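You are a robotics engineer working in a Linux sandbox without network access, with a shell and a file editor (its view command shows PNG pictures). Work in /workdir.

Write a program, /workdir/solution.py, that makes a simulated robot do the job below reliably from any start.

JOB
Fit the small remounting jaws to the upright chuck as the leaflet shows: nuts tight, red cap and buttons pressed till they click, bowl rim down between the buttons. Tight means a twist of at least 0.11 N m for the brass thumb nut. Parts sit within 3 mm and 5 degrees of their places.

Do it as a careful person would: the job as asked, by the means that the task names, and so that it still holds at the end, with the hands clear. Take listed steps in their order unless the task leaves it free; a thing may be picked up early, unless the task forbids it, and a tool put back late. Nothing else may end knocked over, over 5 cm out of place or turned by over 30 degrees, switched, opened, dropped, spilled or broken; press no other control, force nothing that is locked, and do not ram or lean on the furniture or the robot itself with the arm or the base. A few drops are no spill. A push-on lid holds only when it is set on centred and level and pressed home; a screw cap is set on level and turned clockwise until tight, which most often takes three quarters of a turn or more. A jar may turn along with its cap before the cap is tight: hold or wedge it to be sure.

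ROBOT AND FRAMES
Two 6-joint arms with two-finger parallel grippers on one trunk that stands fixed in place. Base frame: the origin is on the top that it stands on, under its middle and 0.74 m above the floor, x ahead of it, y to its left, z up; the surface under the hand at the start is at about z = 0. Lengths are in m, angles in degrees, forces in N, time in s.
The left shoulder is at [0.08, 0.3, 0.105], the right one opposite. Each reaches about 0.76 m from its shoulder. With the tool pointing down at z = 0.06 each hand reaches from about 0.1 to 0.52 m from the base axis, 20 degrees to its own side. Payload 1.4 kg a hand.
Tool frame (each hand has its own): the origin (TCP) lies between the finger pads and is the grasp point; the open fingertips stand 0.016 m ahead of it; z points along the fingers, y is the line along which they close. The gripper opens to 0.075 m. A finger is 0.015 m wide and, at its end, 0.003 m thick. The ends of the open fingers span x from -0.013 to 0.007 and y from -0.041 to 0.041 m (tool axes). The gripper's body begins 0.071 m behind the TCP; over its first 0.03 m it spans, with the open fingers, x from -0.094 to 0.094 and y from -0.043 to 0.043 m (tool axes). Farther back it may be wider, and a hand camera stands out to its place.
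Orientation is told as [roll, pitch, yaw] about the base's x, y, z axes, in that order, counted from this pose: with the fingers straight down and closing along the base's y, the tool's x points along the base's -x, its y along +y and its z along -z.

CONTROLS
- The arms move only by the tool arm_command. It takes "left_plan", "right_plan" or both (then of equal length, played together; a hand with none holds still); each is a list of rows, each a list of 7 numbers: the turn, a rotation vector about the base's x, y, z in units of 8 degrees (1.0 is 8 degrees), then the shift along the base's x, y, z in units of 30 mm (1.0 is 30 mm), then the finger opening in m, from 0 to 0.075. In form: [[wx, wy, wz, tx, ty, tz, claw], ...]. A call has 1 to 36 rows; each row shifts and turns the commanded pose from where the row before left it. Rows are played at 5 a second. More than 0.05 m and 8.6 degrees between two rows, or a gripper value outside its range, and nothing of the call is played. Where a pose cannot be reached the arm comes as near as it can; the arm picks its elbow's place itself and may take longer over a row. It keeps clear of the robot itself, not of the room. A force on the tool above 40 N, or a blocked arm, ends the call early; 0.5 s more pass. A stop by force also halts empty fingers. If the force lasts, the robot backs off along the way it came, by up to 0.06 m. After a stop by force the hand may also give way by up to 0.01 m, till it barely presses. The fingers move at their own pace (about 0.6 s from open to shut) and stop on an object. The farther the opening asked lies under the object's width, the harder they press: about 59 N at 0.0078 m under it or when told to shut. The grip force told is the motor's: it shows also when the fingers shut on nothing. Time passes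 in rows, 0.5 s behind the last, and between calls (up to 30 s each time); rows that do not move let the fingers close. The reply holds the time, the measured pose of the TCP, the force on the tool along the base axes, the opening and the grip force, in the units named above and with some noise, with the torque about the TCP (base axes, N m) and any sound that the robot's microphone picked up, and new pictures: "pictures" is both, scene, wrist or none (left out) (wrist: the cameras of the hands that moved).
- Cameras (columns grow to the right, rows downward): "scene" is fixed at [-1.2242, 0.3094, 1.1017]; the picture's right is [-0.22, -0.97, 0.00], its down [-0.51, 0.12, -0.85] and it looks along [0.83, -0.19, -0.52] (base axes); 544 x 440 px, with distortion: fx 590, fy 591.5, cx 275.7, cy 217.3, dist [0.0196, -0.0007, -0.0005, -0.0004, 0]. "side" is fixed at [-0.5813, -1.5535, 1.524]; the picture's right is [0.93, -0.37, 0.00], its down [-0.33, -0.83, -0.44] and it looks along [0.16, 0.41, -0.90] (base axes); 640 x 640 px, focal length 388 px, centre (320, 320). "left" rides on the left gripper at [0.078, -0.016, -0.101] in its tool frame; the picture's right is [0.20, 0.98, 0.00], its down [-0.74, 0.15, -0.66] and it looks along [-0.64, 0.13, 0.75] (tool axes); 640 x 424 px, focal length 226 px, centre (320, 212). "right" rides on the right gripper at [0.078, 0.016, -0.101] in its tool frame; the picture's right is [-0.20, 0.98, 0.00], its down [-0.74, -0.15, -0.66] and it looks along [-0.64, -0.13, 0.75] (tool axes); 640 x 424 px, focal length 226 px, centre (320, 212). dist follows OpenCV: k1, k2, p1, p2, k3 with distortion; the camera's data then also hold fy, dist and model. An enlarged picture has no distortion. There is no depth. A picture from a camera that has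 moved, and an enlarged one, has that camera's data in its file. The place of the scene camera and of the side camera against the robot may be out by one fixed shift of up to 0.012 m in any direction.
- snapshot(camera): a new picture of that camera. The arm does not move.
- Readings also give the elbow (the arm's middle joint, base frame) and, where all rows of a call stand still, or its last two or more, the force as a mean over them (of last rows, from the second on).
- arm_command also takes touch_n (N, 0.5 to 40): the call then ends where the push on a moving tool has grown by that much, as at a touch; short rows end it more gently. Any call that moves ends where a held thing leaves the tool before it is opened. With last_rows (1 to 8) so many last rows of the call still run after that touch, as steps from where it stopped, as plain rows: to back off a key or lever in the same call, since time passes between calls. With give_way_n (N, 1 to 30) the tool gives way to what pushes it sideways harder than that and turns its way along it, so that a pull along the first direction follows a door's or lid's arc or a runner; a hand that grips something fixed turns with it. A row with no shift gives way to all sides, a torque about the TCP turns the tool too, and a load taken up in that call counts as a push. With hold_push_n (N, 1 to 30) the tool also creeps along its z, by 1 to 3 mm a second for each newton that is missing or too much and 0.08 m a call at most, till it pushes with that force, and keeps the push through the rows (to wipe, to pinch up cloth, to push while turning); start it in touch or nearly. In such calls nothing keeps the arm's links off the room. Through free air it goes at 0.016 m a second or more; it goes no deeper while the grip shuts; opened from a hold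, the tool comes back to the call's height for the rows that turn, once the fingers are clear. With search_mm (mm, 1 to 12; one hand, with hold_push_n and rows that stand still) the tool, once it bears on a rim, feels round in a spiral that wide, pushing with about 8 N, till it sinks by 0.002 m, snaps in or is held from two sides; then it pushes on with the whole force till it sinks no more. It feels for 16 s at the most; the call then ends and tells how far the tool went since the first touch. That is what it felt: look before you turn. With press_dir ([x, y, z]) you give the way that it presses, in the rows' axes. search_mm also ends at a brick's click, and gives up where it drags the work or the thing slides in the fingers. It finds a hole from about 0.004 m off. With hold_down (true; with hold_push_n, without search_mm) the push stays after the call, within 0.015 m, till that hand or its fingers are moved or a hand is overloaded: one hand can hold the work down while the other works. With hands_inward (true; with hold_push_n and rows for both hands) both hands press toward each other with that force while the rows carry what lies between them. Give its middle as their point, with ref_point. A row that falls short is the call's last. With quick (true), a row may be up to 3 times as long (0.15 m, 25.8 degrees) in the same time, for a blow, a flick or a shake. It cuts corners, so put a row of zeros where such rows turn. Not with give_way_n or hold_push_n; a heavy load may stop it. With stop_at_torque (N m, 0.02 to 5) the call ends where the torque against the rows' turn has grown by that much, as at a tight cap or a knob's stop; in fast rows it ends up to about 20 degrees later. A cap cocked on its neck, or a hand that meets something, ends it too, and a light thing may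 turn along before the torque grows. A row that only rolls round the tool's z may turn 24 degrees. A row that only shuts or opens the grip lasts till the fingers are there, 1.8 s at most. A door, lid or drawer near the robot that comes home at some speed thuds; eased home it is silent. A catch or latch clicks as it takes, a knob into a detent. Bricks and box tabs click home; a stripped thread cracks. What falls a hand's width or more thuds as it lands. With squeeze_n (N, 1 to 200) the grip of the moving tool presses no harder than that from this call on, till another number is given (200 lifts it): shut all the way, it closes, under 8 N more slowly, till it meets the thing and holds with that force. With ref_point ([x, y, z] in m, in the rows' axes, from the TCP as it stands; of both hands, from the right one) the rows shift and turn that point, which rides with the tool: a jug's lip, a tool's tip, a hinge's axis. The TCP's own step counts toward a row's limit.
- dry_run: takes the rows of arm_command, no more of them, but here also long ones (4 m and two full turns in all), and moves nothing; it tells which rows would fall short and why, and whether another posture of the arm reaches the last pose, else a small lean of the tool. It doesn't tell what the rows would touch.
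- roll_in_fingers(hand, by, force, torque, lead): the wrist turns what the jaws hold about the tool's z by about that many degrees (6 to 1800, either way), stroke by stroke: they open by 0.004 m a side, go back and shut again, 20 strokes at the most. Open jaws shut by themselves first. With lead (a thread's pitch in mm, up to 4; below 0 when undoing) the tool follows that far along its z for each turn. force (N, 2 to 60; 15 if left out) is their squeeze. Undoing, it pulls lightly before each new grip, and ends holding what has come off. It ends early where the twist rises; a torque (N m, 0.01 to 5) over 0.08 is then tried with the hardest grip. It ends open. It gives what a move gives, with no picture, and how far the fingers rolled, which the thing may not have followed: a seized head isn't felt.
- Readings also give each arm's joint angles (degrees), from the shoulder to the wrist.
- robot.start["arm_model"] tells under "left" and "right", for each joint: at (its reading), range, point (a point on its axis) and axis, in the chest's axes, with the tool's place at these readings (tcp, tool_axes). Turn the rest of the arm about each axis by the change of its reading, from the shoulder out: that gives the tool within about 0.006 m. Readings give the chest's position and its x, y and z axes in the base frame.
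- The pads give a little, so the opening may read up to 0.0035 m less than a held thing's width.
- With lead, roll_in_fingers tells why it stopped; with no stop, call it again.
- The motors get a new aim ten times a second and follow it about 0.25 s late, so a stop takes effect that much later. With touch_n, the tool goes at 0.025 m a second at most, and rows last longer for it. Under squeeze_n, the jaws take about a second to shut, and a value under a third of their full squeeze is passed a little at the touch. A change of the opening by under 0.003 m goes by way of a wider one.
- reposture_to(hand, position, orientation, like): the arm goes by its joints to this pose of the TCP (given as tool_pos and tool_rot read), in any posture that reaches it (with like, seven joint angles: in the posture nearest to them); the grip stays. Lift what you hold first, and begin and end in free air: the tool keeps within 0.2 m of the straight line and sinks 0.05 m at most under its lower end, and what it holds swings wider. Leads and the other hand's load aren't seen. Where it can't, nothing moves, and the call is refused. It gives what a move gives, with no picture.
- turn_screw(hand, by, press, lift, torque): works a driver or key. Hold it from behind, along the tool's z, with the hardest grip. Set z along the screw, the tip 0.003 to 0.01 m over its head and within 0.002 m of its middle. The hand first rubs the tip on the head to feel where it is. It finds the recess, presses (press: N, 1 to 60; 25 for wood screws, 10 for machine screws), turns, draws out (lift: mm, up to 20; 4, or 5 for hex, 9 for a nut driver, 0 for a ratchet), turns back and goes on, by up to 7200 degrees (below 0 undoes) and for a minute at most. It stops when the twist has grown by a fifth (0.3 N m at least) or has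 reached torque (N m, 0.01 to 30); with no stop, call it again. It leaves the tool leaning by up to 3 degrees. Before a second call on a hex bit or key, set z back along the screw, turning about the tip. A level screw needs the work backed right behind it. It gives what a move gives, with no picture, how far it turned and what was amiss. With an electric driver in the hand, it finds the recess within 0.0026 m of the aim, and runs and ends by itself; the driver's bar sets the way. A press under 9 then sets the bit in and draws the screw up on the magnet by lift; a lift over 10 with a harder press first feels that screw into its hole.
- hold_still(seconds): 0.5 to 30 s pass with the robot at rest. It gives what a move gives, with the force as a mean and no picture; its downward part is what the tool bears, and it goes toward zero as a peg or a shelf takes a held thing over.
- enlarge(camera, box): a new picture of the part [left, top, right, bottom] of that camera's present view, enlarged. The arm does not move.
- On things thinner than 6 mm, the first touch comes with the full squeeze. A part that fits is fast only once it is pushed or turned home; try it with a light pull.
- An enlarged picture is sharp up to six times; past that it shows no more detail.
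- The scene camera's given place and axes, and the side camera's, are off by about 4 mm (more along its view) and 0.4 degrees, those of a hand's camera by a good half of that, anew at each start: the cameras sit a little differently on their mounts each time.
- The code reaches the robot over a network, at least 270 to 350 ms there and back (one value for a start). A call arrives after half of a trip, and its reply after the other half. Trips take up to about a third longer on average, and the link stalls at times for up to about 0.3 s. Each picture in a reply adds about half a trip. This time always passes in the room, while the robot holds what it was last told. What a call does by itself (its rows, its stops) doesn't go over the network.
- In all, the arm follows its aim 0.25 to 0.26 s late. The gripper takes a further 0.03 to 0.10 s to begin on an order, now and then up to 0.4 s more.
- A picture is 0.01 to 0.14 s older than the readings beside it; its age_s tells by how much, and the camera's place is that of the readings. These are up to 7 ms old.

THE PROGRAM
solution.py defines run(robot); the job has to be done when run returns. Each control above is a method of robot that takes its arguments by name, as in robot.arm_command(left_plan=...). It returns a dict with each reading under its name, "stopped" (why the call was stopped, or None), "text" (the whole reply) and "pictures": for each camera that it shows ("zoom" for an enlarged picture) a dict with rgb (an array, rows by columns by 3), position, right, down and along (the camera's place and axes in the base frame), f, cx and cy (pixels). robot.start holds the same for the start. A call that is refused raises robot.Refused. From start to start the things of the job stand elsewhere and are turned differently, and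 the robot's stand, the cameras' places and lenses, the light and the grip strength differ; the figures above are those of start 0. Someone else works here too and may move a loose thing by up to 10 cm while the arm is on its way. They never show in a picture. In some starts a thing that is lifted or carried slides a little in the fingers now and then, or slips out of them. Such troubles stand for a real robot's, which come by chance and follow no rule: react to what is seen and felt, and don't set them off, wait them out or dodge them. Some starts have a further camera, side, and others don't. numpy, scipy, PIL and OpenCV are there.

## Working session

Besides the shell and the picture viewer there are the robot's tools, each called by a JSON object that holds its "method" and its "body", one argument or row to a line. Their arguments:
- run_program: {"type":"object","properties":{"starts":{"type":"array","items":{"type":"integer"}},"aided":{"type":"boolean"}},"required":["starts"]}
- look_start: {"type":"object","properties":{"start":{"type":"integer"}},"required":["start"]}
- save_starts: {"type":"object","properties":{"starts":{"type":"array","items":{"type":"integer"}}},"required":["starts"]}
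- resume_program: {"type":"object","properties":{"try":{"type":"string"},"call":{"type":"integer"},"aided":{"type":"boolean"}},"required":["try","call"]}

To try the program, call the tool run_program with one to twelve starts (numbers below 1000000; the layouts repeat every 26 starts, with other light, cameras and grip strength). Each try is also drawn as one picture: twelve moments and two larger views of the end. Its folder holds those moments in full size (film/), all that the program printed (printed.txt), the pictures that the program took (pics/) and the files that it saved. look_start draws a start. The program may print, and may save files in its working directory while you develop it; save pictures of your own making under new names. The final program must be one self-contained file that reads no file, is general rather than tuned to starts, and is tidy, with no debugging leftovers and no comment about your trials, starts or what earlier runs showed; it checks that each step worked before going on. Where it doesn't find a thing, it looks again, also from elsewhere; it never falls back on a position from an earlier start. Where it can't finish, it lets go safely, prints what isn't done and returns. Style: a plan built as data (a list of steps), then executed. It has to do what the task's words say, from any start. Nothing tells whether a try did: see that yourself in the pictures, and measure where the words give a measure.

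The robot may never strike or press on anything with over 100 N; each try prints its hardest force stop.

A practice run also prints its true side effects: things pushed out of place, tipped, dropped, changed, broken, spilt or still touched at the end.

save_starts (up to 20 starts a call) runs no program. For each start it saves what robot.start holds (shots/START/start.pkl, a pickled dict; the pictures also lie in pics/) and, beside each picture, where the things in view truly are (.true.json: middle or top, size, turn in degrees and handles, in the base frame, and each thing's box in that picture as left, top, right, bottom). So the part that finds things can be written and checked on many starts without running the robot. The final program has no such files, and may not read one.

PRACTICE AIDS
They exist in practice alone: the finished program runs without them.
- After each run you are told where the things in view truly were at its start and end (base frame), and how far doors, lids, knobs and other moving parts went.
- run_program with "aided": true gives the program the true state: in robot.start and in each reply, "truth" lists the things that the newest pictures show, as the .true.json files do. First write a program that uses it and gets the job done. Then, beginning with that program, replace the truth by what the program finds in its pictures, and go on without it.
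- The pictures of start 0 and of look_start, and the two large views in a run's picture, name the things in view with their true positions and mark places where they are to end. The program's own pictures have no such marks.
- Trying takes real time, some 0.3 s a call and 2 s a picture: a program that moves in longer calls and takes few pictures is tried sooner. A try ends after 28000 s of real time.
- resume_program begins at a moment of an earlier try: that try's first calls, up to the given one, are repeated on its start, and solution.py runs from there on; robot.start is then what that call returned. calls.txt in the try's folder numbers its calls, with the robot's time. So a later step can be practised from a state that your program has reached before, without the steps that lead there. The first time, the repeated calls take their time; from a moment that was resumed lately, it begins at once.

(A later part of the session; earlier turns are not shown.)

```bash
cd /workdir && ls && cat build.sh && wc -l src/*.py && cat src/g_skills.py
```

```text
__pycache__
build.sh
clicks.py
devv.py
ed.py
lay.py
lay2.py
lg.sh
log.txt
mont.py
old
pecks.py
pics
runs
sheet.py
shots
sm.py
solution.py
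src
src_old_013
src_old_023
src_old_026
src_old_034
src_old_037
src_old_042
src_old_044
src_old_052
src_old_056
start0
t1.py
t10.py
t11.py
t12.py
t13.py
t14.py
t15.py
t16.py
t17.py
t18.py
t19.py
t2.py
t20.py
t21.py
t22.py
t23.py
t24.py
t25.py
t26.py
t27.py
t28.py
t29.py
t3.py
t30.py
t31.py
t4.py
t40.py
t41.py
t42.py
t43.py
t5.py
t50.py
t51.py
t52.py
t53.py
t54.py
t55.py
t56.py
t6.py
t7.py
t8.py
t9.py
tidy.py
v
v.png
x
#!/bin/bash
# usage: build.sh extra files...
cd /workdir; cat src/[a-h]_*.py "$@" > solution.py; python3 -m py_compile solution.py
  181 src/a_core.py
  244 src/b_shapes.py
  252 src/c_vision.py
  288 src/d_hand.py
  237 src/e_world.py
  275 src/f_routes.py
  425 src/g_skills.py
   40 src/h_plan.py
 1942 total
# ---------------------------------------------------------------- what the hands do

SURVEY = {"left": [[-25, 12, -17, -16, 0, 9], [3, -9, -5, -15, -5, 91], [-14, -14, 5, -11, -4, 110],
                   [-46, -14, 6, -12, -3, 42]],
          "right": [[-6, -7, -3, -9, 3, -61], [37, -22, 3, -11, 7, -87], [43, -17, 16, -8, 0, 8],
                    [-13, -19, 17, -8, 1, -23]]}
SPOTS = box((150, 330, 500), np.arange(-700, 701, 200), [0])
PECKS = np.array([[0, 0], [0, 0], [1, 0], [-1, 0], [0, 1], [0, -1], [2, 0], [-2, 0]]) * 0.9 * MM
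THREAD_START, PITCH = 6 * MM, 1 * MM
NUT_SQUEEZE, NUT_OPEN, SNUG, TIGHT = 50, 40 * MM, 0.12, 0.22
PATIENCE = 25
DETOUR_COSTS = (40, 40, 50, 70, 100, 140, 190)


class Fitter:
    def __init__(self, robot):
        self.world = World(robot)
        self.refusal = robot.Refused
        self.goal = None

    # -- getting about

    def lifted(self, hand, pose, floor):
        """The pose raised till hand and load are above the floor, leaning outward as far as the arm then needs."""
        points = hand_points(hand.claw)
        if hand.held:
            points = np.vstack([points, carry(hand.held.pose, hand.held.shape.points)])
        outward = np.cross(unit((pose[:3, 3] - hand.foot) * [1, 1, 0]), [0, 0, 1])
        options = [moved(pose, np.r_[outward * pitch * DEG, 0, 0, 0]) for pitch in range(0, 48, 3)]
        options = np.array([raised(T, max(floor - carry(T, points)[:, 2].min(), 0)) for T in options])
        return options[np.minimum(joint_room(hand.rough_angles(options)), DEG).argmax()]

    def aloft(self, hand, pose, floor):
        """As lifted, and farther out if the hand would else meet the robot itself."""
        outward = unit((pose[:3, 3] - hand.foot) * [1, 1, 0])
        options = np.array([self.lifted(hand, shift(*outward * out * MM) @ pose, floor) for out in (0, 15, 30, 45)])
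        return options[np.maximum(crowding(hand, hand.rough_angles(options), hand.claw), -5).argmin()]

    def way(self, hand, pose):
        """Aims that lead up, over everything on the table and down to the pose."""
        floor = max(self.world.relief().values.max(), CHUCK_TOP + STUD_HEIGHT) + 22 * MM
        floor += 40 * MM * (not hand.firm)
        start, end = (self.aloft(hand, T, floor) for T in (hand.tool, pose))
        middle = tool_pose(hand.foot, hand.rough_angles(np.array([start, end])).mean(0))
        middle[:3, 3] = (start[:3, 3] + end[:3, 3]) / 2
        farthest_back = min(*hand.rough_angles(np.array([start, end]))[:, 1], -12 * DEG)
        while apart(middle[:3, 3], hand.foot) < 0.2 or hand.rough_angles(middle)[1] < farthest_back:
            middle[:2, 3] += 10 * MM * unit(middle[:2, 3] - hand.foot[:2])
        start, middle, end, pose = map(hand.reading_at, (start, self.lifted(hand, middle, floor), end, pose))
        across = skirting(hand, [start] + hand.swing(start, middle) + hand.swing(middle, end) + [end])
        return hand.line(hand.aim, start, 25 * MM) + across + hand.line(across[-1], pose, 25 * MM)

    def park(self, hand):
        if abs(hand.q - PARKED).max() > 10 * DEG:
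            hand.play(self.way(hand, tool_pose(hand.foot, PARKED)))

    def clear_for(self, hand):
        for other in self.world.hands:
            if other is not hand:
                self.park(other)

    def visit(self, hand, pose):
        """Goes to the pose and takes stock from there."""
        self.goal, hand.claw = (hand, hand.angles_at(pose)), WIDE_OPEN
        self.clear_for(hand)
        aims = self.way(hand, pose)
        hand.play(aims + aims[-1:] * 2, pictures="wrist")
        self.world.take_stock(hand)

    def hover(self, hand, pose, height):
        """Comes to rest over the pose, if the way down to it is open too, and takes a picture."""
        self.goal = hand, hand.angles_at(pose)
        self.clear_for(hand)
        aims = self.way(hand, self.lifted(hand, raised(pose, height), 0))
        inward = unit((hand.foot - pose[:3, 3]) * [1, 1, 0]) * 4 * MM
        hand.rehearse(aims, hand.reading_at(shift(*inward) @ pose))
        hand.settle(aims, pictures="wrist")

    def rise(self, hand, height, **options):
        hand.steer(hand.straight(self.lifted(hand, raised(hand.tool, height), 0)), **options)

    def approach(self, hand, pose):
        """Brings the open fingers from near by to the pose."""
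        for allowance in (1, 1, 1.2, 1.5, 2, 2.5):
            if norm(gap(hand.tool, pose) / sizes(3, [2.5, 2.5, 1.2])) < allowance:
                return
            hand.steer(hand.straight(pose))
        raise Trouble(f"the {hand.name} hand doesn't get to its place")

    # -- finding things

    def survey(self):
        for hand in self.world.hands:
            hand.set_camera()
            self.world.take_stock(hand)
        for hand, pose in self.lookouts():
            self.attempt(self.visit, hand, pose)
        for shape in STOCK:
            self.search(shape)

    def lookouts(self):
        return [(hand, tool_pose(hand.foot, np.array(angles) * DEG))
                for hand in self.world.hands for angles in SURVEY[hand.name]]

    def search(self, shape):
        """Looks round till no part of this shape is missing: where one was last known, then all over."""
        world = self.world
        if shape in SMALL:
            self.search(BOARD)
        spots = [world.last_seen[shape]] if shape in world.last_seen else []
        spots += [board.centre for board in world.all_of(BOARD) if shape in SMALL]
        near = (Planner(world).view(spot, side * DEG) for spot in spots for side in (0, 80, -80))
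        middle = np.mean(spots or [thing.centre for thing in world.things] or [SPOTS.mean(0)], axis=0)
        far = (Planner(world).view(spot, 0) for spot in sorted(SPOTS, key=lambda spot: apart(spot, middle)))
        views = itertools.chain(near, far, self.lookouts())
        while world.missing(shape) > 0:
            hand, pose = next(views, (None, NEVER))
            if pose is NEVER:
                raise GiveUp(f"a {shape.name} is nowhere to be seen")
            if hand and not hand.held:
                self.attempt(self.visit, hand, pose)

    def sight(self, hand, thing, stray):
        """Fits a loose thing and what stands round it. What is not where it was is forgotten."""
        world = self.world
        hand.see(carry(thing.pose, thing.shape.points))
        boards = [board for board in world.all_of(BOARD) if world.on(board, thing)]
        lost = [board for board in boards if not world.look(hand, board, stray / 2)]
        if not world.look(hand, thing, stray):
            for gone in {thing, *lost, *(t for board in lost for t in world.things if world.on(board, t))}:
                world.remove(gone)
            world.take_stock(hand)
            raise Trouble(f"a {thing.shape.name} is not where it was")
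        near = [t for t in world.things if t.shape in SMALL and t is not thing and world.in_view(hand, t)]
        for other in sorted(near, key=lambda t: apart(t.centre, thing.centre))[:4 * bool(boards)]:
            world.look(hand, other, 0.1 * MM, least=0.65)

    # -- taking and putting

    def pick(self, hand, thing, grip):
        world, how = self.world, HANDLING[thing.shape]
        planned = thing.pose
        hand.claw = min(how.width + GRIP_ROOM, WIDE_OPEN)
        self.hover(hand, thing.pose @ grip, 30 * MM)
        self.sight(hand, thing, 2 * MM)
        if norm(gap(planned @ grip, thing.pose @ grip) / sizes(8, 20)) > 1:
            raise Trouble(f"a {thing.shape.name} has been moved")
        self.approach(hand, thing.pose @ grip)
        hand.grip(0, squeeze_n=200, pictures="wrist")
        if abs(hand.opening - how.width) > 4 * MM:
            raise Trouble(f"the fingers missed a {thing.shape.name}")
        hand.see(carry(thing.pose, thing.shape.points))
        seen = world.look(hand, thing, 1 * MM, fewest=10)
        hand.held_first = inv(hand.tool) @ thing.pose
        if not seen:
            hand.held_first = shift(y=-carry(hand.held_first, grip[:3, 3])[1]) @ hand.held_first
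        hand.held = Thing(thing.shape, hand.held_first)
        hand.firm = apart(grip[:3, 3], thing.shape.middle) <= FIRM_OVERHANG
        world.remove(thing)
        self.rise(hand, 18 * MM)

    def shove(self, thing):
        """Pushes a part that is hard to take along the table, if there is a way. It is then to be found anew."""
        on_table = carry(thing.pose, thing.shape.points)[:, 2].min() < 8 * MM and thing.centre[2] < BOARD_TOP
        plan = on_table and Planner(self.world).shove(thing)
        if not plan:
            return False
        hand, first, last = plan
        planned, hand.claw = thing.centre, SHUT
        self.hover(hand, first, 40 * MM)
        self.sight(hand, thing, 2 * MM)
        if apart(thing.centre, planned) > 12 * MM:
            raise Trouble(f"a {thing.shape.name} has been moved")
        self.approach(hand, shift(*(thing.centre - planned)[:2]) @ first)
        self.world.remove(thing)
        self.world.last_seen[thing.shape] = last[:3, 3] * [1, 1, 0]
        hand.drive(hand.straight(last))
        self.rise(hand, 40 * MM)
        return True

    def take_aim(self, hand, place):
        """Fits the held part and what it is to go on, in one picture."""
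        world, shape = self.world, hand.held.shape
        near = shape.middle + box((-22, 22), (-22, 22), (-10, 10))
        hand.see(np.vstack([carry(hand.tool @ hand.held.pose, shape.points), carry(shift(*place.pose[:3, 3]), near)]))
        hand.check_hold()
        world.sight_chuck(hand)
        if place.part:
            world.measure(hand, place.part, sizes([0.1, 0.1, 0.2], [0.2, 0.2, 0.1]))

    def line_up(self, hand, place, spin, offset):
        """Turns the wrist till the shoulder alone would bring the part onto its mate. Gives the shoulder's turn."""
        how = HANDLING[hand.held.shape]
        for tries_left in range(4, -1, -1):
            self.take_aim(hand, place)
            seat, part = place.pose @ spin, hand.tool @ hand.held.pose
            lead, mouth = carry(part, how.lead), carry(raised(seat, how.entry), how.lead)
            J = lever(lead - hand.tool[:3, 3]) @ jacobian(hand.foot, hand.q)
            shoulder = (mouth[2] - lead[2]) / J[5, 1]
            aside = carry(turn(2, hand.q[0]), [*offset, 0])
            miss = np.r_[gap(seat, part)[2], (lead + J[3:, 1] * shoulder - mouth - aside)[:2]]
            if norm(miss[1:]) > 20 * MM:
                raise Trouble(f"a {hand.held.shape.name} doesn't get over its place")
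            used = slice(0 if len(how.spins) == 1 else 1, 3)
            if not tries_left or norm((miss / [0.7 * DEG, 0.45 * MM, 0.45 * MM])[used]) < 1:
                return np.eye(6)[1] * (shoulder - 3 * MM / J[5, 1])
            turns = np.linalg.solve(J[2:5][used, 3:6 - used.start], miss[used])
            hand.steer([hand.q - np.r_[0, 0, 0, turns, 0][:6]], pictures="wrist")

    def put(self, hand, place):
        """Brings the held part into its place, makes sure that it is in, and lets go."""
        shape, how = hand.held.shape, HANDLING[hand.held.shape]
        spin = how.spins[Planner(self.world).putting_held(hand, place).argmin()]
        rest = THREAD_START * (shape is NUT)

        def over(height, turned=np.eye(4)):
            return raised(place.pose @ spin @ turned, height) @ inv(hand.held.pose)

        def height():
            return carry(inv(place.pose @ spin) @ hand.tool @ hand.held.pose, how.lead)[2] - how.lead[2] - rest

        def pull(pose):
            hand.press(pose, -5)
            if height() > 3 * MM:
                raise Trouble(f"a {shape.name} doesn't hold in its place")

        self.hover(hand, over(0), how.entry + 18 * MM)
        self.take_aim(hand, place)
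        hand.sounds.clear()
        for offset in PECKS:
            hand.steer(hand.straight(over(how.entry + 5 * MM)), pictures="wrist")
            dip = self.line_up(hand, place, spin, offset)
            hand.drive([hand.q + dip * share for share in (0.4, 0.7, 1)])
            hand.press(over(rest), 3)
            if 3.5 * MM < height() < how.entry - 2 * MM:
                hand.press(over(rest), 7)
            if height() < 3.5 * MM:
                break
            hand.relax()
        else:
            raise Trouble(f"a {shape.name} doesn't go into its place")
        if how.push and not hand.sounds and not hand.click(over(0), how.push):
            pull(over(0))
        if rest:
            if height() < -3 * MM:
                self.set_down(hand)
                raise Trouble("a nut doesn't meet its thread")
            hand.follow([over(rest, turned) for turned in FIRST_TURN], 3)
            pull(over(rest, FIRST_TURN[-1]))
        self.let_go(hand)

    def set_down(self, hand):
        """Sets the held part down on bare table, where it can be found and taken anew."""
        pose = Planner(self.world).stopover(hand)
        self.world.last_seen[hand.held.shape] = pose[:3, 3]
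        self.hover(hand, pose, 55 * MM)
        self.world.take_bearings(hand)
        hand.press(pose, 3)
        self.let_go(hand)
        self.world.take_stock(hand)

    def let_go(self, hand):
        hand.relax()
        width = HANDLING[hand.held.shape].width
        hand.held, hand.firm = None, True
        hand.grip(min(width + RELEASE_ROOM, WIDE_OPEN))
        self.rise(hand, 30 * MM, pictures="wrist")

    def confirm(self, hand, part):
        """Tells whether the part shows where it was fitted."""
        world, seat = self.world, part.pose
        hand.see(carry(world.chuck.pose @ seat, part.shape.points))
        world.look(hand, world.chuck, least=0.4)
        if not world.measure(hand, part, sizes(3, 1)):
            return False
        return norm(part.centre - carry(seat, part.shape.middle)) < 3 * MM and lean(part.pose) < 7 * DEG

    def press_home(self, part):
        """Presses with the shut fingertips on a part that has popped out of its catch, so that it clicks in again."""
        world = self.world

        def top():
            return carry(world.chuck.pose @ part.pose, (0, 0, part.shape.points[:, 2].max()))

        planned = top()
        hand, pose = Planner(world).poke(planned)
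        hand.claw = 0
        self.hover(hand, pose, 20 * MM)
        if not self.confirm(hand, part):
            raise Trouble(f"a {part.shape.name} doesn't show in its place")
        pose = shift(*top() - planned) @ pose
        self.approach(hand, raised(pose, 4 * MM))
        hand.click(pose, HANDLING[part.shape].push)
        hand.relax()
        self.rise(hand, 30 * MM)
        if world.sounds[-1] == "pop":
            raise Trouble(f"a {part.shape.name} doesn't click home")

    def tighten(self, nut):
        """Spins the nut down stroke by stroke, then turns it slowly till it holds against the full twist."""
        world = self.world
        seat = Place(level(*nut.pose[:2, 3], PLY), world.chuck)
        hand, stroke = Planner(world).stroke(seat.pose)
        hand.claw, snug = NUT_OPEN, False
        self.hover(hand, seat.pose @ stroke[0], 25 * MM)
        hand.see(carry(seat.pose, NUT.points))
        world.sight_chuck(hand)
        for _ in range(int(1.5 * THREAD_START / PITCH * 2 * np.pi / STROKE_STEP / len(stroke)) + 4):
            poses = raised(seat.pose @ stroke, nut.pose[2, 3] - PLY)
            self.approach(hand, poses[0])
            hand.grip(0, squeeze_n=NUT_SQUEEZE)
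            if abs(hand.opening - HANDLING[NUT].width) > 3 * MM:
                raise Trouble("the fingers missed a nut")
            if snug:
                reply = hand.follow(poses[1:6], 1, stop_at_torque=TIGHT)
            else:
                reply = hand.follow(poses[:0:-3][::-1], 1, stop_at_torque=SNUG, quick=True)
            resisted = "torque" in (reply["stopped"] or "")
            reached = np.argmin([norm(gap(pose, hand.tool)[:3]) for pose in poses])
            nut.pose = shift(*nut.pose[:2, 3], max(nut.pose[2, 3] - PITCH * reached * STROKE_STEP / (2 * np.pi), PLY))
            if reply["stopped"]:
                hand.relax()
            hand.grip(NUT_OPEN)
            if snug and resisted:
                break
            snug = resisted
            hand.follow(poses[:max(reached, 1):3][::-1], 0, quick=True)
        else:
            raise Trouble("a nut doesn't get tight")
        self.rise(hand, 30 * MM, pictures="wrist")
        nut.pose = seat.within
        for quarter in world.on_chuck(QUARTER):
            if apart(quarter.centre, nut.centre) < 25 * MM:
                quarter.pose = turn(2, heading(quarter.pose))
        if not self.confirm(hand, nut):
            raise Trouble("a nut isn't down on its quarter")

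    # -- the steps of the job

    def attempt(self, action, *arguments):
        """Tells whether the action ran without trouble."""
        try:
            action(*arguments)
        except (Trouble, self.refusal) as trouble:
            print("Trouble:", trouble)
            self.recover()
            return False
        return True

    def persist(self, action, *arguments):
        if not any(self.attempt(action, *arguments) for _ in range(PATIENCE)):
            raise GiveUp("the trouble doesn't go away")

    def recover(self):
        """Marks the posture that failed, and brings what is known of the fingers up to date."""
        self.world.failures += [self.goal] * bool(self.goal)
        self.goal = None
        for hand in self.world.hands:
            with contextlib.suppress(Trouble):
                hand.relax()
                if hand.held:
                    hand.see(carry(hand.tool @ hand.held.pose, hand.held.shape.points))
                    hand.check_hold()
            if hand.held and hand.opening < HANDLING[hand.held.shape].width - 5 * MM:
                self.world.last_seen[hand.held.shape] = hand.tool[:3, 3] * [1, 1, 0]
                hand.held, hand.firm = None, True
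            if not hand.held and hand.claw == 0:
                with contextlib.suppress(Trouble):
                    hand.grip(min(hand.opening + GRIP_ROOM, WIDE_OPEN))

    def find_all(self):
        self.persist(self.survey)

    def fetch(self, shape, seats):
        """Gets a part into a hand, held so that it can go to one of the seats. Gives the hand and the seat."""
        world = self.world
        for detour in DETOUR_COSTS:
            hand, place = next((hand for hand in world.hands if hand.held), None), None
            if not hand:
                self.search(shape)
                hand, thing, grip, place, strain = Planner(world).route(shape, seats, detour)
                if strain > detour and self.shove(thing):
                    continue
                if strain == NEVER:
                    world.remove(thing)
                    raise Trouble(f"no hand can take a {shape.name}")
                self.pick(hand, thing, grip)
            place = place or Planner(world).seat_for(hand, seats, detour)
            if place:
                return hand, place
            self.set_down(hand)
        raise GiveUp(f"a {shape.name} can't be brought to its place")

    def fill_seat(self, shape, seats):
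        """Fits one part, and strikes its seat off the list."""
        world = self.world
        hand, place = self.fetch(shape, seats)
        self.put(hand, place)
        part = Thing(shape, raised(inv(world.chuck.pose) @ place.pose, THREAD_START * (shape is NUT)))
        world.fitted.append(part)
        if not self.confirm(hand, part) and shape not in SMALL:
            world.fitted.remove(part)
            world.add(part.within(world.chuck.pose), sizes(2, 3))
            raise Trouble(f"a {shape.name} doesn't sit in its place")
        seats.remove(place)
        if HANDLING[shape].push and "pop" in world.sounds:
            self.persist(self.press_home, part)

    def fit_parts(self, shape, seats):
        seats = seats(self.world)
        while seats:
            self.persist(self.fill_seat, shape, seats)

    def tighten_nuts(self):
        for nut in self.world.on_chuck(NUT):
            self.persist(self.tighten, nut)

    def stand_clear(self):
        """Puts down what a hand still holds, and takes both hands away."""
        for hand in self.world.hands:
            if hand.held:
                self.set_down(hand)
            self.park(hand)
```

```bash
cd /workdir && cat src/h_*.py && cat x/dev.py && cat x/e11.py && cat tidy.py
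```

```text
# ---------------------------------------------------------------- the job

def on_chuck(poses):
    return lambda world: [Place(pose, world.chuck) for pose in poses]


def on_quarters(poses):
    return lambda world: [Place(pose, world.chuck, quarter) for quarter in world.on_chuck(QUARTER) for pose in poses]


JAWS = [turn(2, a * DEG) for a in (0, 90, 180, 270)]
STUDS = [jaw @ shift(STUD_RADIUS, 0, PLY) for jaw in JAWS]
OUTERMOST_HOLES = [turn(2, side * BUTTON_ANGLE) @ shift(BUTTON_RADIUS, 0, PLY) for side in (1, -1)]

Step = namedtuple("Step", "words action arguments")
PLAN = [
    Step("find the chuck and all the parts", Fitter.find_all, ()),
    Step("press the red cap into the bore", Fitter.fit_parts, (CAP, on_chuck([shift(z=-BORE_DEPTH)]))),
    Step("set the four quarters on their studs and pins", Fitter.fit_parts, (QUARTER, on_chuck(JAWS))),
    Step("start the four thumb nuts on the studs", Fitter.fit_parts, (NUT, on_chuck(STUDS))),
    Step("screw the nuts tight", Fitter.tighten_nuts, ()),
    Step("press the eight buttons into the outermost holes", Fitter.fit_parts, (BUTTON, on_quarters(OUTERMOST_HOLES))),
    Step("set the bowl rim down between the buttons", Fitter.fit_parts, (BOWL, on_chuck([shift(z=PLY)]))),
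]


def run(robot):
    fitter = Fitter(robot)
    for index, step in enumerate(PLAN):
        try:
            step.action(fitter, *step.arguments)
        except GiveUp as reason:
            print(f"Gave up: {reason}. Not done:", "; ".join(left.words for left in PLAN[index:]))
            break
    else:
        print("All steps are done.")
    try:
        fitter.persist(fitter.stand_clear)
    except GiveUp as reason:
        print(f"The hands aren't clear: {reason}")


# ======== development wrapper (never part of the final program)
import re as _re, pickle as _pk, time as _tm, sys as _sys, os as _os, functools as _ft
from PIL import Image as _Im
np.set_printoptions(precision=2,suppress=True,linewidth=200)
U=np.r_[[DEG]*3,[MM]*3]
class D: t=0;calls=0;robot=None;fit=None;n=0;t0=_tm.time();fitter=None;f=open('log.txt','w');reply=None;verbose=True;pics=0
def L(*a):
    print('%6.1f #%d'%(D.t,D.calls),*a,file=D.f,flush=True)
class Rob:
    def __init__(s,r): s.r=r;s.start=r.start;s.Refused=r.Refused
    def __getattr__(s,n):
        f=getattr(s.r,n)
        def g(**k):
            D.calls+=1;r=f(**k);D.t=r.get('t',D.t);D.pics+=len(r.get('pictures',{}))
            if 't' in r: D.reply=r
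            ex=[l for l in r['text'].split('\n') if l.strip() and not _re.match(r'(t|chest \w+|(left|right)_(tool_pos|tool_rot|force|moment|opening|finger_force|joint angles|elbow|mean force)):|.* joints allow|head pan|stops so far',l)]
            if ex and n not in('enlarge','snapshot') and not (n=='dry_run' and 'would fall' not in r['text']): L('   <<',ex)
            return r
        return g
_SH={id(v):k for k,v in list(globals().items()) if isinstance(v,Shape)}
def dump(name,obj):
    def enc(o,seen):
        if id(o) in seen: return ('ref',id(o))
        if isinstance(o,Shape): return ('shape',_SH[id(o)])
        if isinstance(o,Rob): return ('robot',)
        if isinstance(o,type): return ('raw',Exception)
        if isinstance(o,list): return ('list',[enc(v,seen) for v in o])
        if isinstance(o,tuple): return ('tuple',[enc(v,seen) for v in o])
        if isinstance(o,dict): return ('dict',[(enc(k,seen),enc(v,seen)) for k,v in o.items()])
        if type(o).__name__ in globals() and hasattr(o,'__dict__'):
            seen[id(o)]=o;d=dict(o.__dict__)
            if isinstance(o,Picture): d['rgb']=d['rgb'].astype(np.float16)
            return ('obj',type(o).__name__,id(o),[(k,enc(v,seen)) for k,v in d.items()])
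        return ('raw',o)
    _pk.dump(enc(obj,{}),open(name,'wb'))
def load(name,robot=None):
    import __main__
    if not hasattr(__main__,'Refused'): __main__.Refused=Exception
    seen={}
    def dec(e):
        k=e[0]
        if k=='ref': return seen[e[1]]
        if k=='shape': return globals()[e[1]]
        if k=='robot': return robot
        if k=='list': return [dec(v) for v in e[1]]
        if k=='tuple': return tuple(dec(v) for v in e[1])
        if k=='dict': return {dec(a):dec(b) for a,b in e[1]}
        if k=='obj':
            o=seen[e[2]]=object.__new__(globals()[e[1]])
            for a,v in e[3]: o.__dict__[a]=dec(v)
            if e[1]=='Picture': o.rgb=o.rgb.astype(np.float32)
            return o
        return e[1]
    return dec(_pk.load(open(name,'rb')))
def shot(h,tag):
    w=D.fitter.world
    if not h.pictures: return
    ims=[]
    for p in (h.pictures[0],h.pictures[-1]):
        im=np.clip(p.rgb,0,255).astype(np.uint8).copy()
        th=[t for t in w.everything() if norm(t.centre-h.tool[:3,3])<.25]+h.body()[3:]
        if th:
            e,_=visible_edges(h.camera,th,h.body()[:3])
            for u in p.project(h.camera,e.points):
                if p.inside(u): im[int(round(u[1])):int(round(u[1]))+1+(p.f>300),int(round(u[0])):int(round(u[0]))+1+(p.f>300)]=(255,0,255)
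        ims.append(cv2.resize(im,(640,424)) if im.shape[:2]!=(424,640) else im)
    _Im.fromarray(np.hstack(ims)).save('m%04d_%s.jpg'%(D.calls,tag),quality=90)
_fit0=fit
def fit(*a,**k):
    D.fit=f=_fit0(*a,**k);return f
def F(): return 'q%.2f n%d'%(D.fit.quality,D.fit.count),D.fit.change/U
def hook(cls,name):
    def deco(f):
        old=getattr(cls,name)
        setattr(cls,name,lambda *a,**k:f(old,*a,**k))
    return deco
@hook(World,'look')
def _(old,w,h,t,*a,**k):
    r=old(w,h,t,*a,**k)
    if len(a)<3 and (t.shape not in SMALL or k.get('least')!=.65): L('  look',h.name[0],t.shape.name,r,*F())
    elif len(a)==3 and r: L('  found',t.shape.name,(t.centre/MM).round(),'lean %.0f'%(lean(t.pose)/DEG),*F())
    return r
@hook(World,'measure')
def _(old,w,h,p,*a,**k):
    r=old(w,h,p,*a,**k);L('  measure',p.shape.name,r,*F())
    return r
@hook(Hand,'check_hold')
def _(old,h):
    try: old(h)
    finally: L('  hold',h.firm,*F(),'op',h.opening)
@hook(Hand,'press')
def _(old,h,q,f,**k):
    r=old(h,q,f,**k);L('  press',f,'F',r.get(h.name+'_mean force'),'off',gap(D.place.pose,h.tool@h.held.pose)[[0,1,3,4,5]]/U[[0,1,3,4,5]] if h.held and D.place else gap(q,h.tool)/U);return r
@hook(Hand,'follow')
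def _(old,h,poses,f,**k):
    r=old(h,poses,f,**k)
    if f: L('  follow',len(poses),f,'off',gap(poses[-1],h.tool)[2:]/U[2:],'M',r[h.name+'_moment'][2],'op',h.opening,'sq',h.squeeze)
    return r
@hook(Fitter,'tighten')
def _(old,s,n):
    h,st=Planner(s.world).stroke(s.world.chuck.pose@level(*n.pose[:2,3],PLY));L('TIGHTEN',h.name,len(st)*7.5,'tilt %.0f'%(np.arctan2(-st[0,2,0],-st[0,2,2])/DEG));old(s,n)
@hook(Fitter,'confirm')
def _(old,s,h,p):
    r=old(s,h,p);L('  confirm',p.shape.name,r,(p.pose[:3,3]/MM).round(1),'lean %.1f'%(lean(p.pose)/DEG));shot(h,'put' if r else 'putfail')
    if not r: dump('confirm%04d.pkl'%D.calls,s)
    return r
@hook(Fitter,'take_aim')
def _(old,s,h,pl):
    D.place=pl
    try: old(s,h,pl)
    except Trouble: shot(h,'aimfail');dump('aim%04d.pkl'%D.calls,s);raise
    how=HANDLING[h.held.shape];P=h.tool@h.held.pose
    L('  aim tip',(carry(P,how.lead)-carry(pl.pose,how.lead))/MM,'lean %.1f'%(lean(P)/DEG))
@hook(Fitter,'line_up')
def _(old,s,h,*a):
    D.goal=h.tool
    try: r=old(s,h,*a)
    finally: D.goal=None
    shot(h,'lined')
    if 0: dump('lined%04d.pkl'%D.calls,s)
    return r
@hook(Fitter,'pick')
def _(old,s,h,t,g):
    T=t.pose@g;L('PICK',h.name,t.shape.name,(t.centre/MM).round(),'lean %.0f'%(lean(t.pose)/DEG),'tilt %.0f'%(np.arctan2(-T[2,0],-T[2,2])/DEG),'q',(h.angles_at(T)/DEG).round(),'real %.0f'%(_tm.time()-D.t0))
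    try: old(s,h,t,g)
    except Trouble: shot(h,'pickfail');dump('pick%04d.pkl'%D.calls,s);raise
    L('  held',gap(inv(g),h.held.pose)/U,'op',h.opening)
@hook(Fitter,'put')
def _(old,s,h,pl):
    L('PUT',h.name,(pl.pose[:3,3]/MM).round());D.place=pl;r=old(s,h,pl);L('  put ->',h.sounds);return r
@hook(Fitter,'recover')
def _(old,s):
    L('TROUBLE',_sys.exc_info()[1]);dump('trouble%04d.pkl'%D.calls,s);return old(s)
@hook(Fitter,'fit_parts')
def _(old,s,shape,seats):
    L('STEP',shape.name);dump('step_%s_%d.pkl'%(shape.name,D.calls),s);return old(s,shape,seats)
@hook(Fitter,'tighten_nuts')
def _(old,s):
    L('STEP tighten');dump('step_tighten_%d.pkl'%D.calls,s);return old(s)
PLAN=[Step(p.words,getattr(Fitter,p.action.__name__),p.arguments) for p in PLAN]
@hook(Fitter,'__init__')
def _(old,s,r):
    old(s,r);D.fitter=s
_run=run
def run(robot):
    try: _run(Rob(robot))
    except Exception:
        import traceback;L(traceback.format_exc());print('CRASH',_sys.exc_info()[1])
    finally: L('END real %.0f s, pictures %d'%(_tm.time()-D.t0,D.pics))
@hook(Fitter,'approach')
def _(old,s,h,pose):
    D.goal=pose
    try: return old(s,h,pose)
    finally: D.goal=None
D.goal=None
@hook(Hand,'steer')
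def _(old,h,path,**k):
    q0=h.q
    try: return old(h,path,**k)
    finally:
        if D.goal is not None: L('  steer miss',gap(D.goal,h.tool)/U,'want',(path[-1]-q0)/DEG,'dq',(h.q-path[-1])/DEG,'lead',(joint_angles(h.foot,h.aim)-h.q)/DEG,'F',D.reply.get(h.name+'_force'))
D.place=None
@hook(Fitter,'shove')
def _(old,s,t):
    L('SHOVE',t.shape.name,(t.centre/MM).round());dump('shove%04d.pkl'%D.calls,s);r=old(s,t);L('  shoved',r,s.world.last_seen.get(t.shape));return r
@hook(Fitter,'set_down')
def _(old,s,h):
    D.place=None;L('SET DOWN',h.name,h.held.shape.name,'firm',h.firm);dump('setdown%04d.pkl'%D.calls,s)
    try: return old(s,h)
    finally: shot(h,'setdown')
@hook(Planner,'stopover')
def _(old,s,h):
    T=old(s,h);P=T@h.held.pose;L('  stopover',(P[:3,3]/MM).round(),'lean %.0f'%(lean(P)/DEG),'tilt %.0f'%(np.arctan2(-T[2,0],-T[2,2])/DEG));return T
@hook(World,'how_it_lies')
def _(old,w,h,shape,spot,up):
    r=old(w,h,shape,spot,up);L('  lies?',shape.name,(r[0][:3,3]/MM).round(),'lean %.0f'%(lean(r[0])/DEG));return r
@hook(Fitter,'visit')
def _(old,s,h,pose):
    L('VISIT',h.name,(pose[:3,3]/MM).round(),(h.angles_at(pose)/DEG).round());old(s,h,pose)
    if s.world.last_seen: shot(h,'visit');dump('visit%04d_%s.pkl'%(D.calls,h.name),s)
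def resume(robot,fn):
    R=Rob(robot);f=D.fitter=load('/workdir/runs/'+fn,R);f.refusal=robot.Refused;D.t=robot.start['t']
    f.world.sounds=[]
    for h in f.world.hands: h.both=f.world.hands;h.sounds=f.world.sounds
    return f
@hook(Hand,'settle')
def _(old,h,aims,**k):
    q=joint_angles(h.foot,aims[-1])
    try: old(h,aims,**k)
    finally:
        if abs(q-h.q).max()>1.5*DEG: L('  SETTLE off',(h.q-q)/DEG,'F',h.force);shot(h,'settle')
@hook(Fitter,'press_home')
def _(old,s,p):
    L('PRESS HOME',p.shape.name,(p.pose[:3,3]/MM).round(1));dump('home%04d.pkl'%D.calls,s);D.place=None;old(s,p);L('  home ok')
CASES={1279.2:'044_start143/step_button_493.pkl',1212.8:'044_start128'}
def run(robot):
    import glob
    try:
        t=robot.start['t'];best=None
        for fn in glob.glob('/workdir/runs/04[24]_*/log.txt')+glob.glob('/workdir/runs/037_*/log.txt'):
            lines=open(fn).read().split('\n')
            for i,l in enumerate(lines):
                if 'heard: pop' in l and abs(float(l.split()[0])-t)<.06: best=fn,lines,i
        fn,lines,i=best;d=fn.split('/')[-2]
        f=resume(robot,d+'/'+glob.glob('/workdir/runs/'+d+'/step_button_*.pkl')[0].split('/')[-1]);f.goal=None;w=f.world
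        seats=on_quarters(OUTERMOST_HOLES)(w)
        def spot(l): return np.array([float(v) for v in l.split('[')[1].split(']')[0].split()])*MM
        def part_at(l):
            s=min(seats,key=lambda s:norm((inv(w.chuck.pose)@s.pose)[:3,3]-spot(l)));return Thing(BUTTON,inv(w.chuck.pose)@s.pose)
        for l in lines[:i]:
            if 'confirm button' in l: w.fitted.append(part_at(l))
        part=part_at(next(l for l in lines[i:] if 'confirm button' in l))
        for h in w.hands:
            h.take_in(robot.start);h.aim=h.read;h.claw=h.opening
        name=[l for l in lines[:i] if ' PUT ' in l][-1].split()[3]
        h=next(h for h in w.hands if h.name==name);h.claw=0
        h.held=Thing(BUTTON,inv(h.tool)@w.chuck.pose@part.pose)
        f.let_go(h);w.fitted.append(part);f.confirm(h,part);L('sound',h.sounds)
        f.persist(f.press_home,part)
        # light pull to test the latch
        for h in w.hands:
            if h.claw==0: break
        pose=w.chuck.pose@part.pose;how=HANDLING[BUTTON]
        c=Planner(w,w.relief(but=w.chuck)).costs(h,pose@how.spins[:,None]@how.grips,how.width+GRIP_ROOM,12*MM)
        c=Planner(w).costs(h,raised(pose@how.spins[:,None]@how.grips,0),how.width+GRIP_ROOM,12*MM)
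        a,b=np.unravel_index(c.argmin(),c.shape);g=how.spins[a]@how.grips[b]
        h.claw=how.width+GRIP_ROOM;f.hover(h,pose@g,25*MM);f.confirm(h,part);pose=w.chuck.pose@part.pose
        f.approach(h,pose@g);h.grip(0);L('gripped',h.opening)
        for F in (-2,-4,-6,-9,-12): h.press(pose@g,F)
    except Exception:
        import traceback;L(traceback.format_exc()[-900:])
    L('END real %.0f s, pictures %d'%(_tm.time()-D.t0,D.pics))
import ast,re,collections
s=open('solution.py').read();t=ast.parse(s)
names=collections.Counter(re.findall(r'[A-Za-z_]\w*',s))
for n in ast.walk(t):
    if isinstance(n,(ast.FunctionDef,ast.ClassDef)) and names[n.name]<2: print('unused def',n.name)
    if isinstance(n,ast.Name) and isinstance(n.ctx,ast.Store) and names[n.id]<2: print('unused name',n.id,n.lineno)
    if isinstance(n,ast.Attribute) and isinstance(n.ctx,ast.Store) and names[n.attr]<2: print('unused attr',n.attr,n.lineno)
    if isinstance(n,ast.alias) and names[(n.asname or n.name).split('.')[0]]<2: print('unused import',n.name)
    if isinstance(n,ast.FunctionDef):
        loads={m.id for m in ast.walk(n) if isinstance(m,ast.Name) and isinstance(m.ctx,ast.Load)}
        for m in ast.walk(n):
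            if isinstance(m,ast.Name) and isinstance(m.ctx,ast.Store) and m.id not in loads and m.id!='_': print('unused local',n.name,m.id)
        for a in n.args.args:
            if a.arg not in loads and a.arg!='self': print('unused arg',n.name,a.arg)
L=s.split('\n')
for i,l in enumerate(L):
    if len(l)>120: print('long',i+1,len(l))
    if l!=l.rstrip(): print('trailing',i+1)
    if l.startswith('# -----') and (L[i-1] or L[i-2] or not L[i-3]): print('blank lines before',i+1)
print(len(L),'lines')
```

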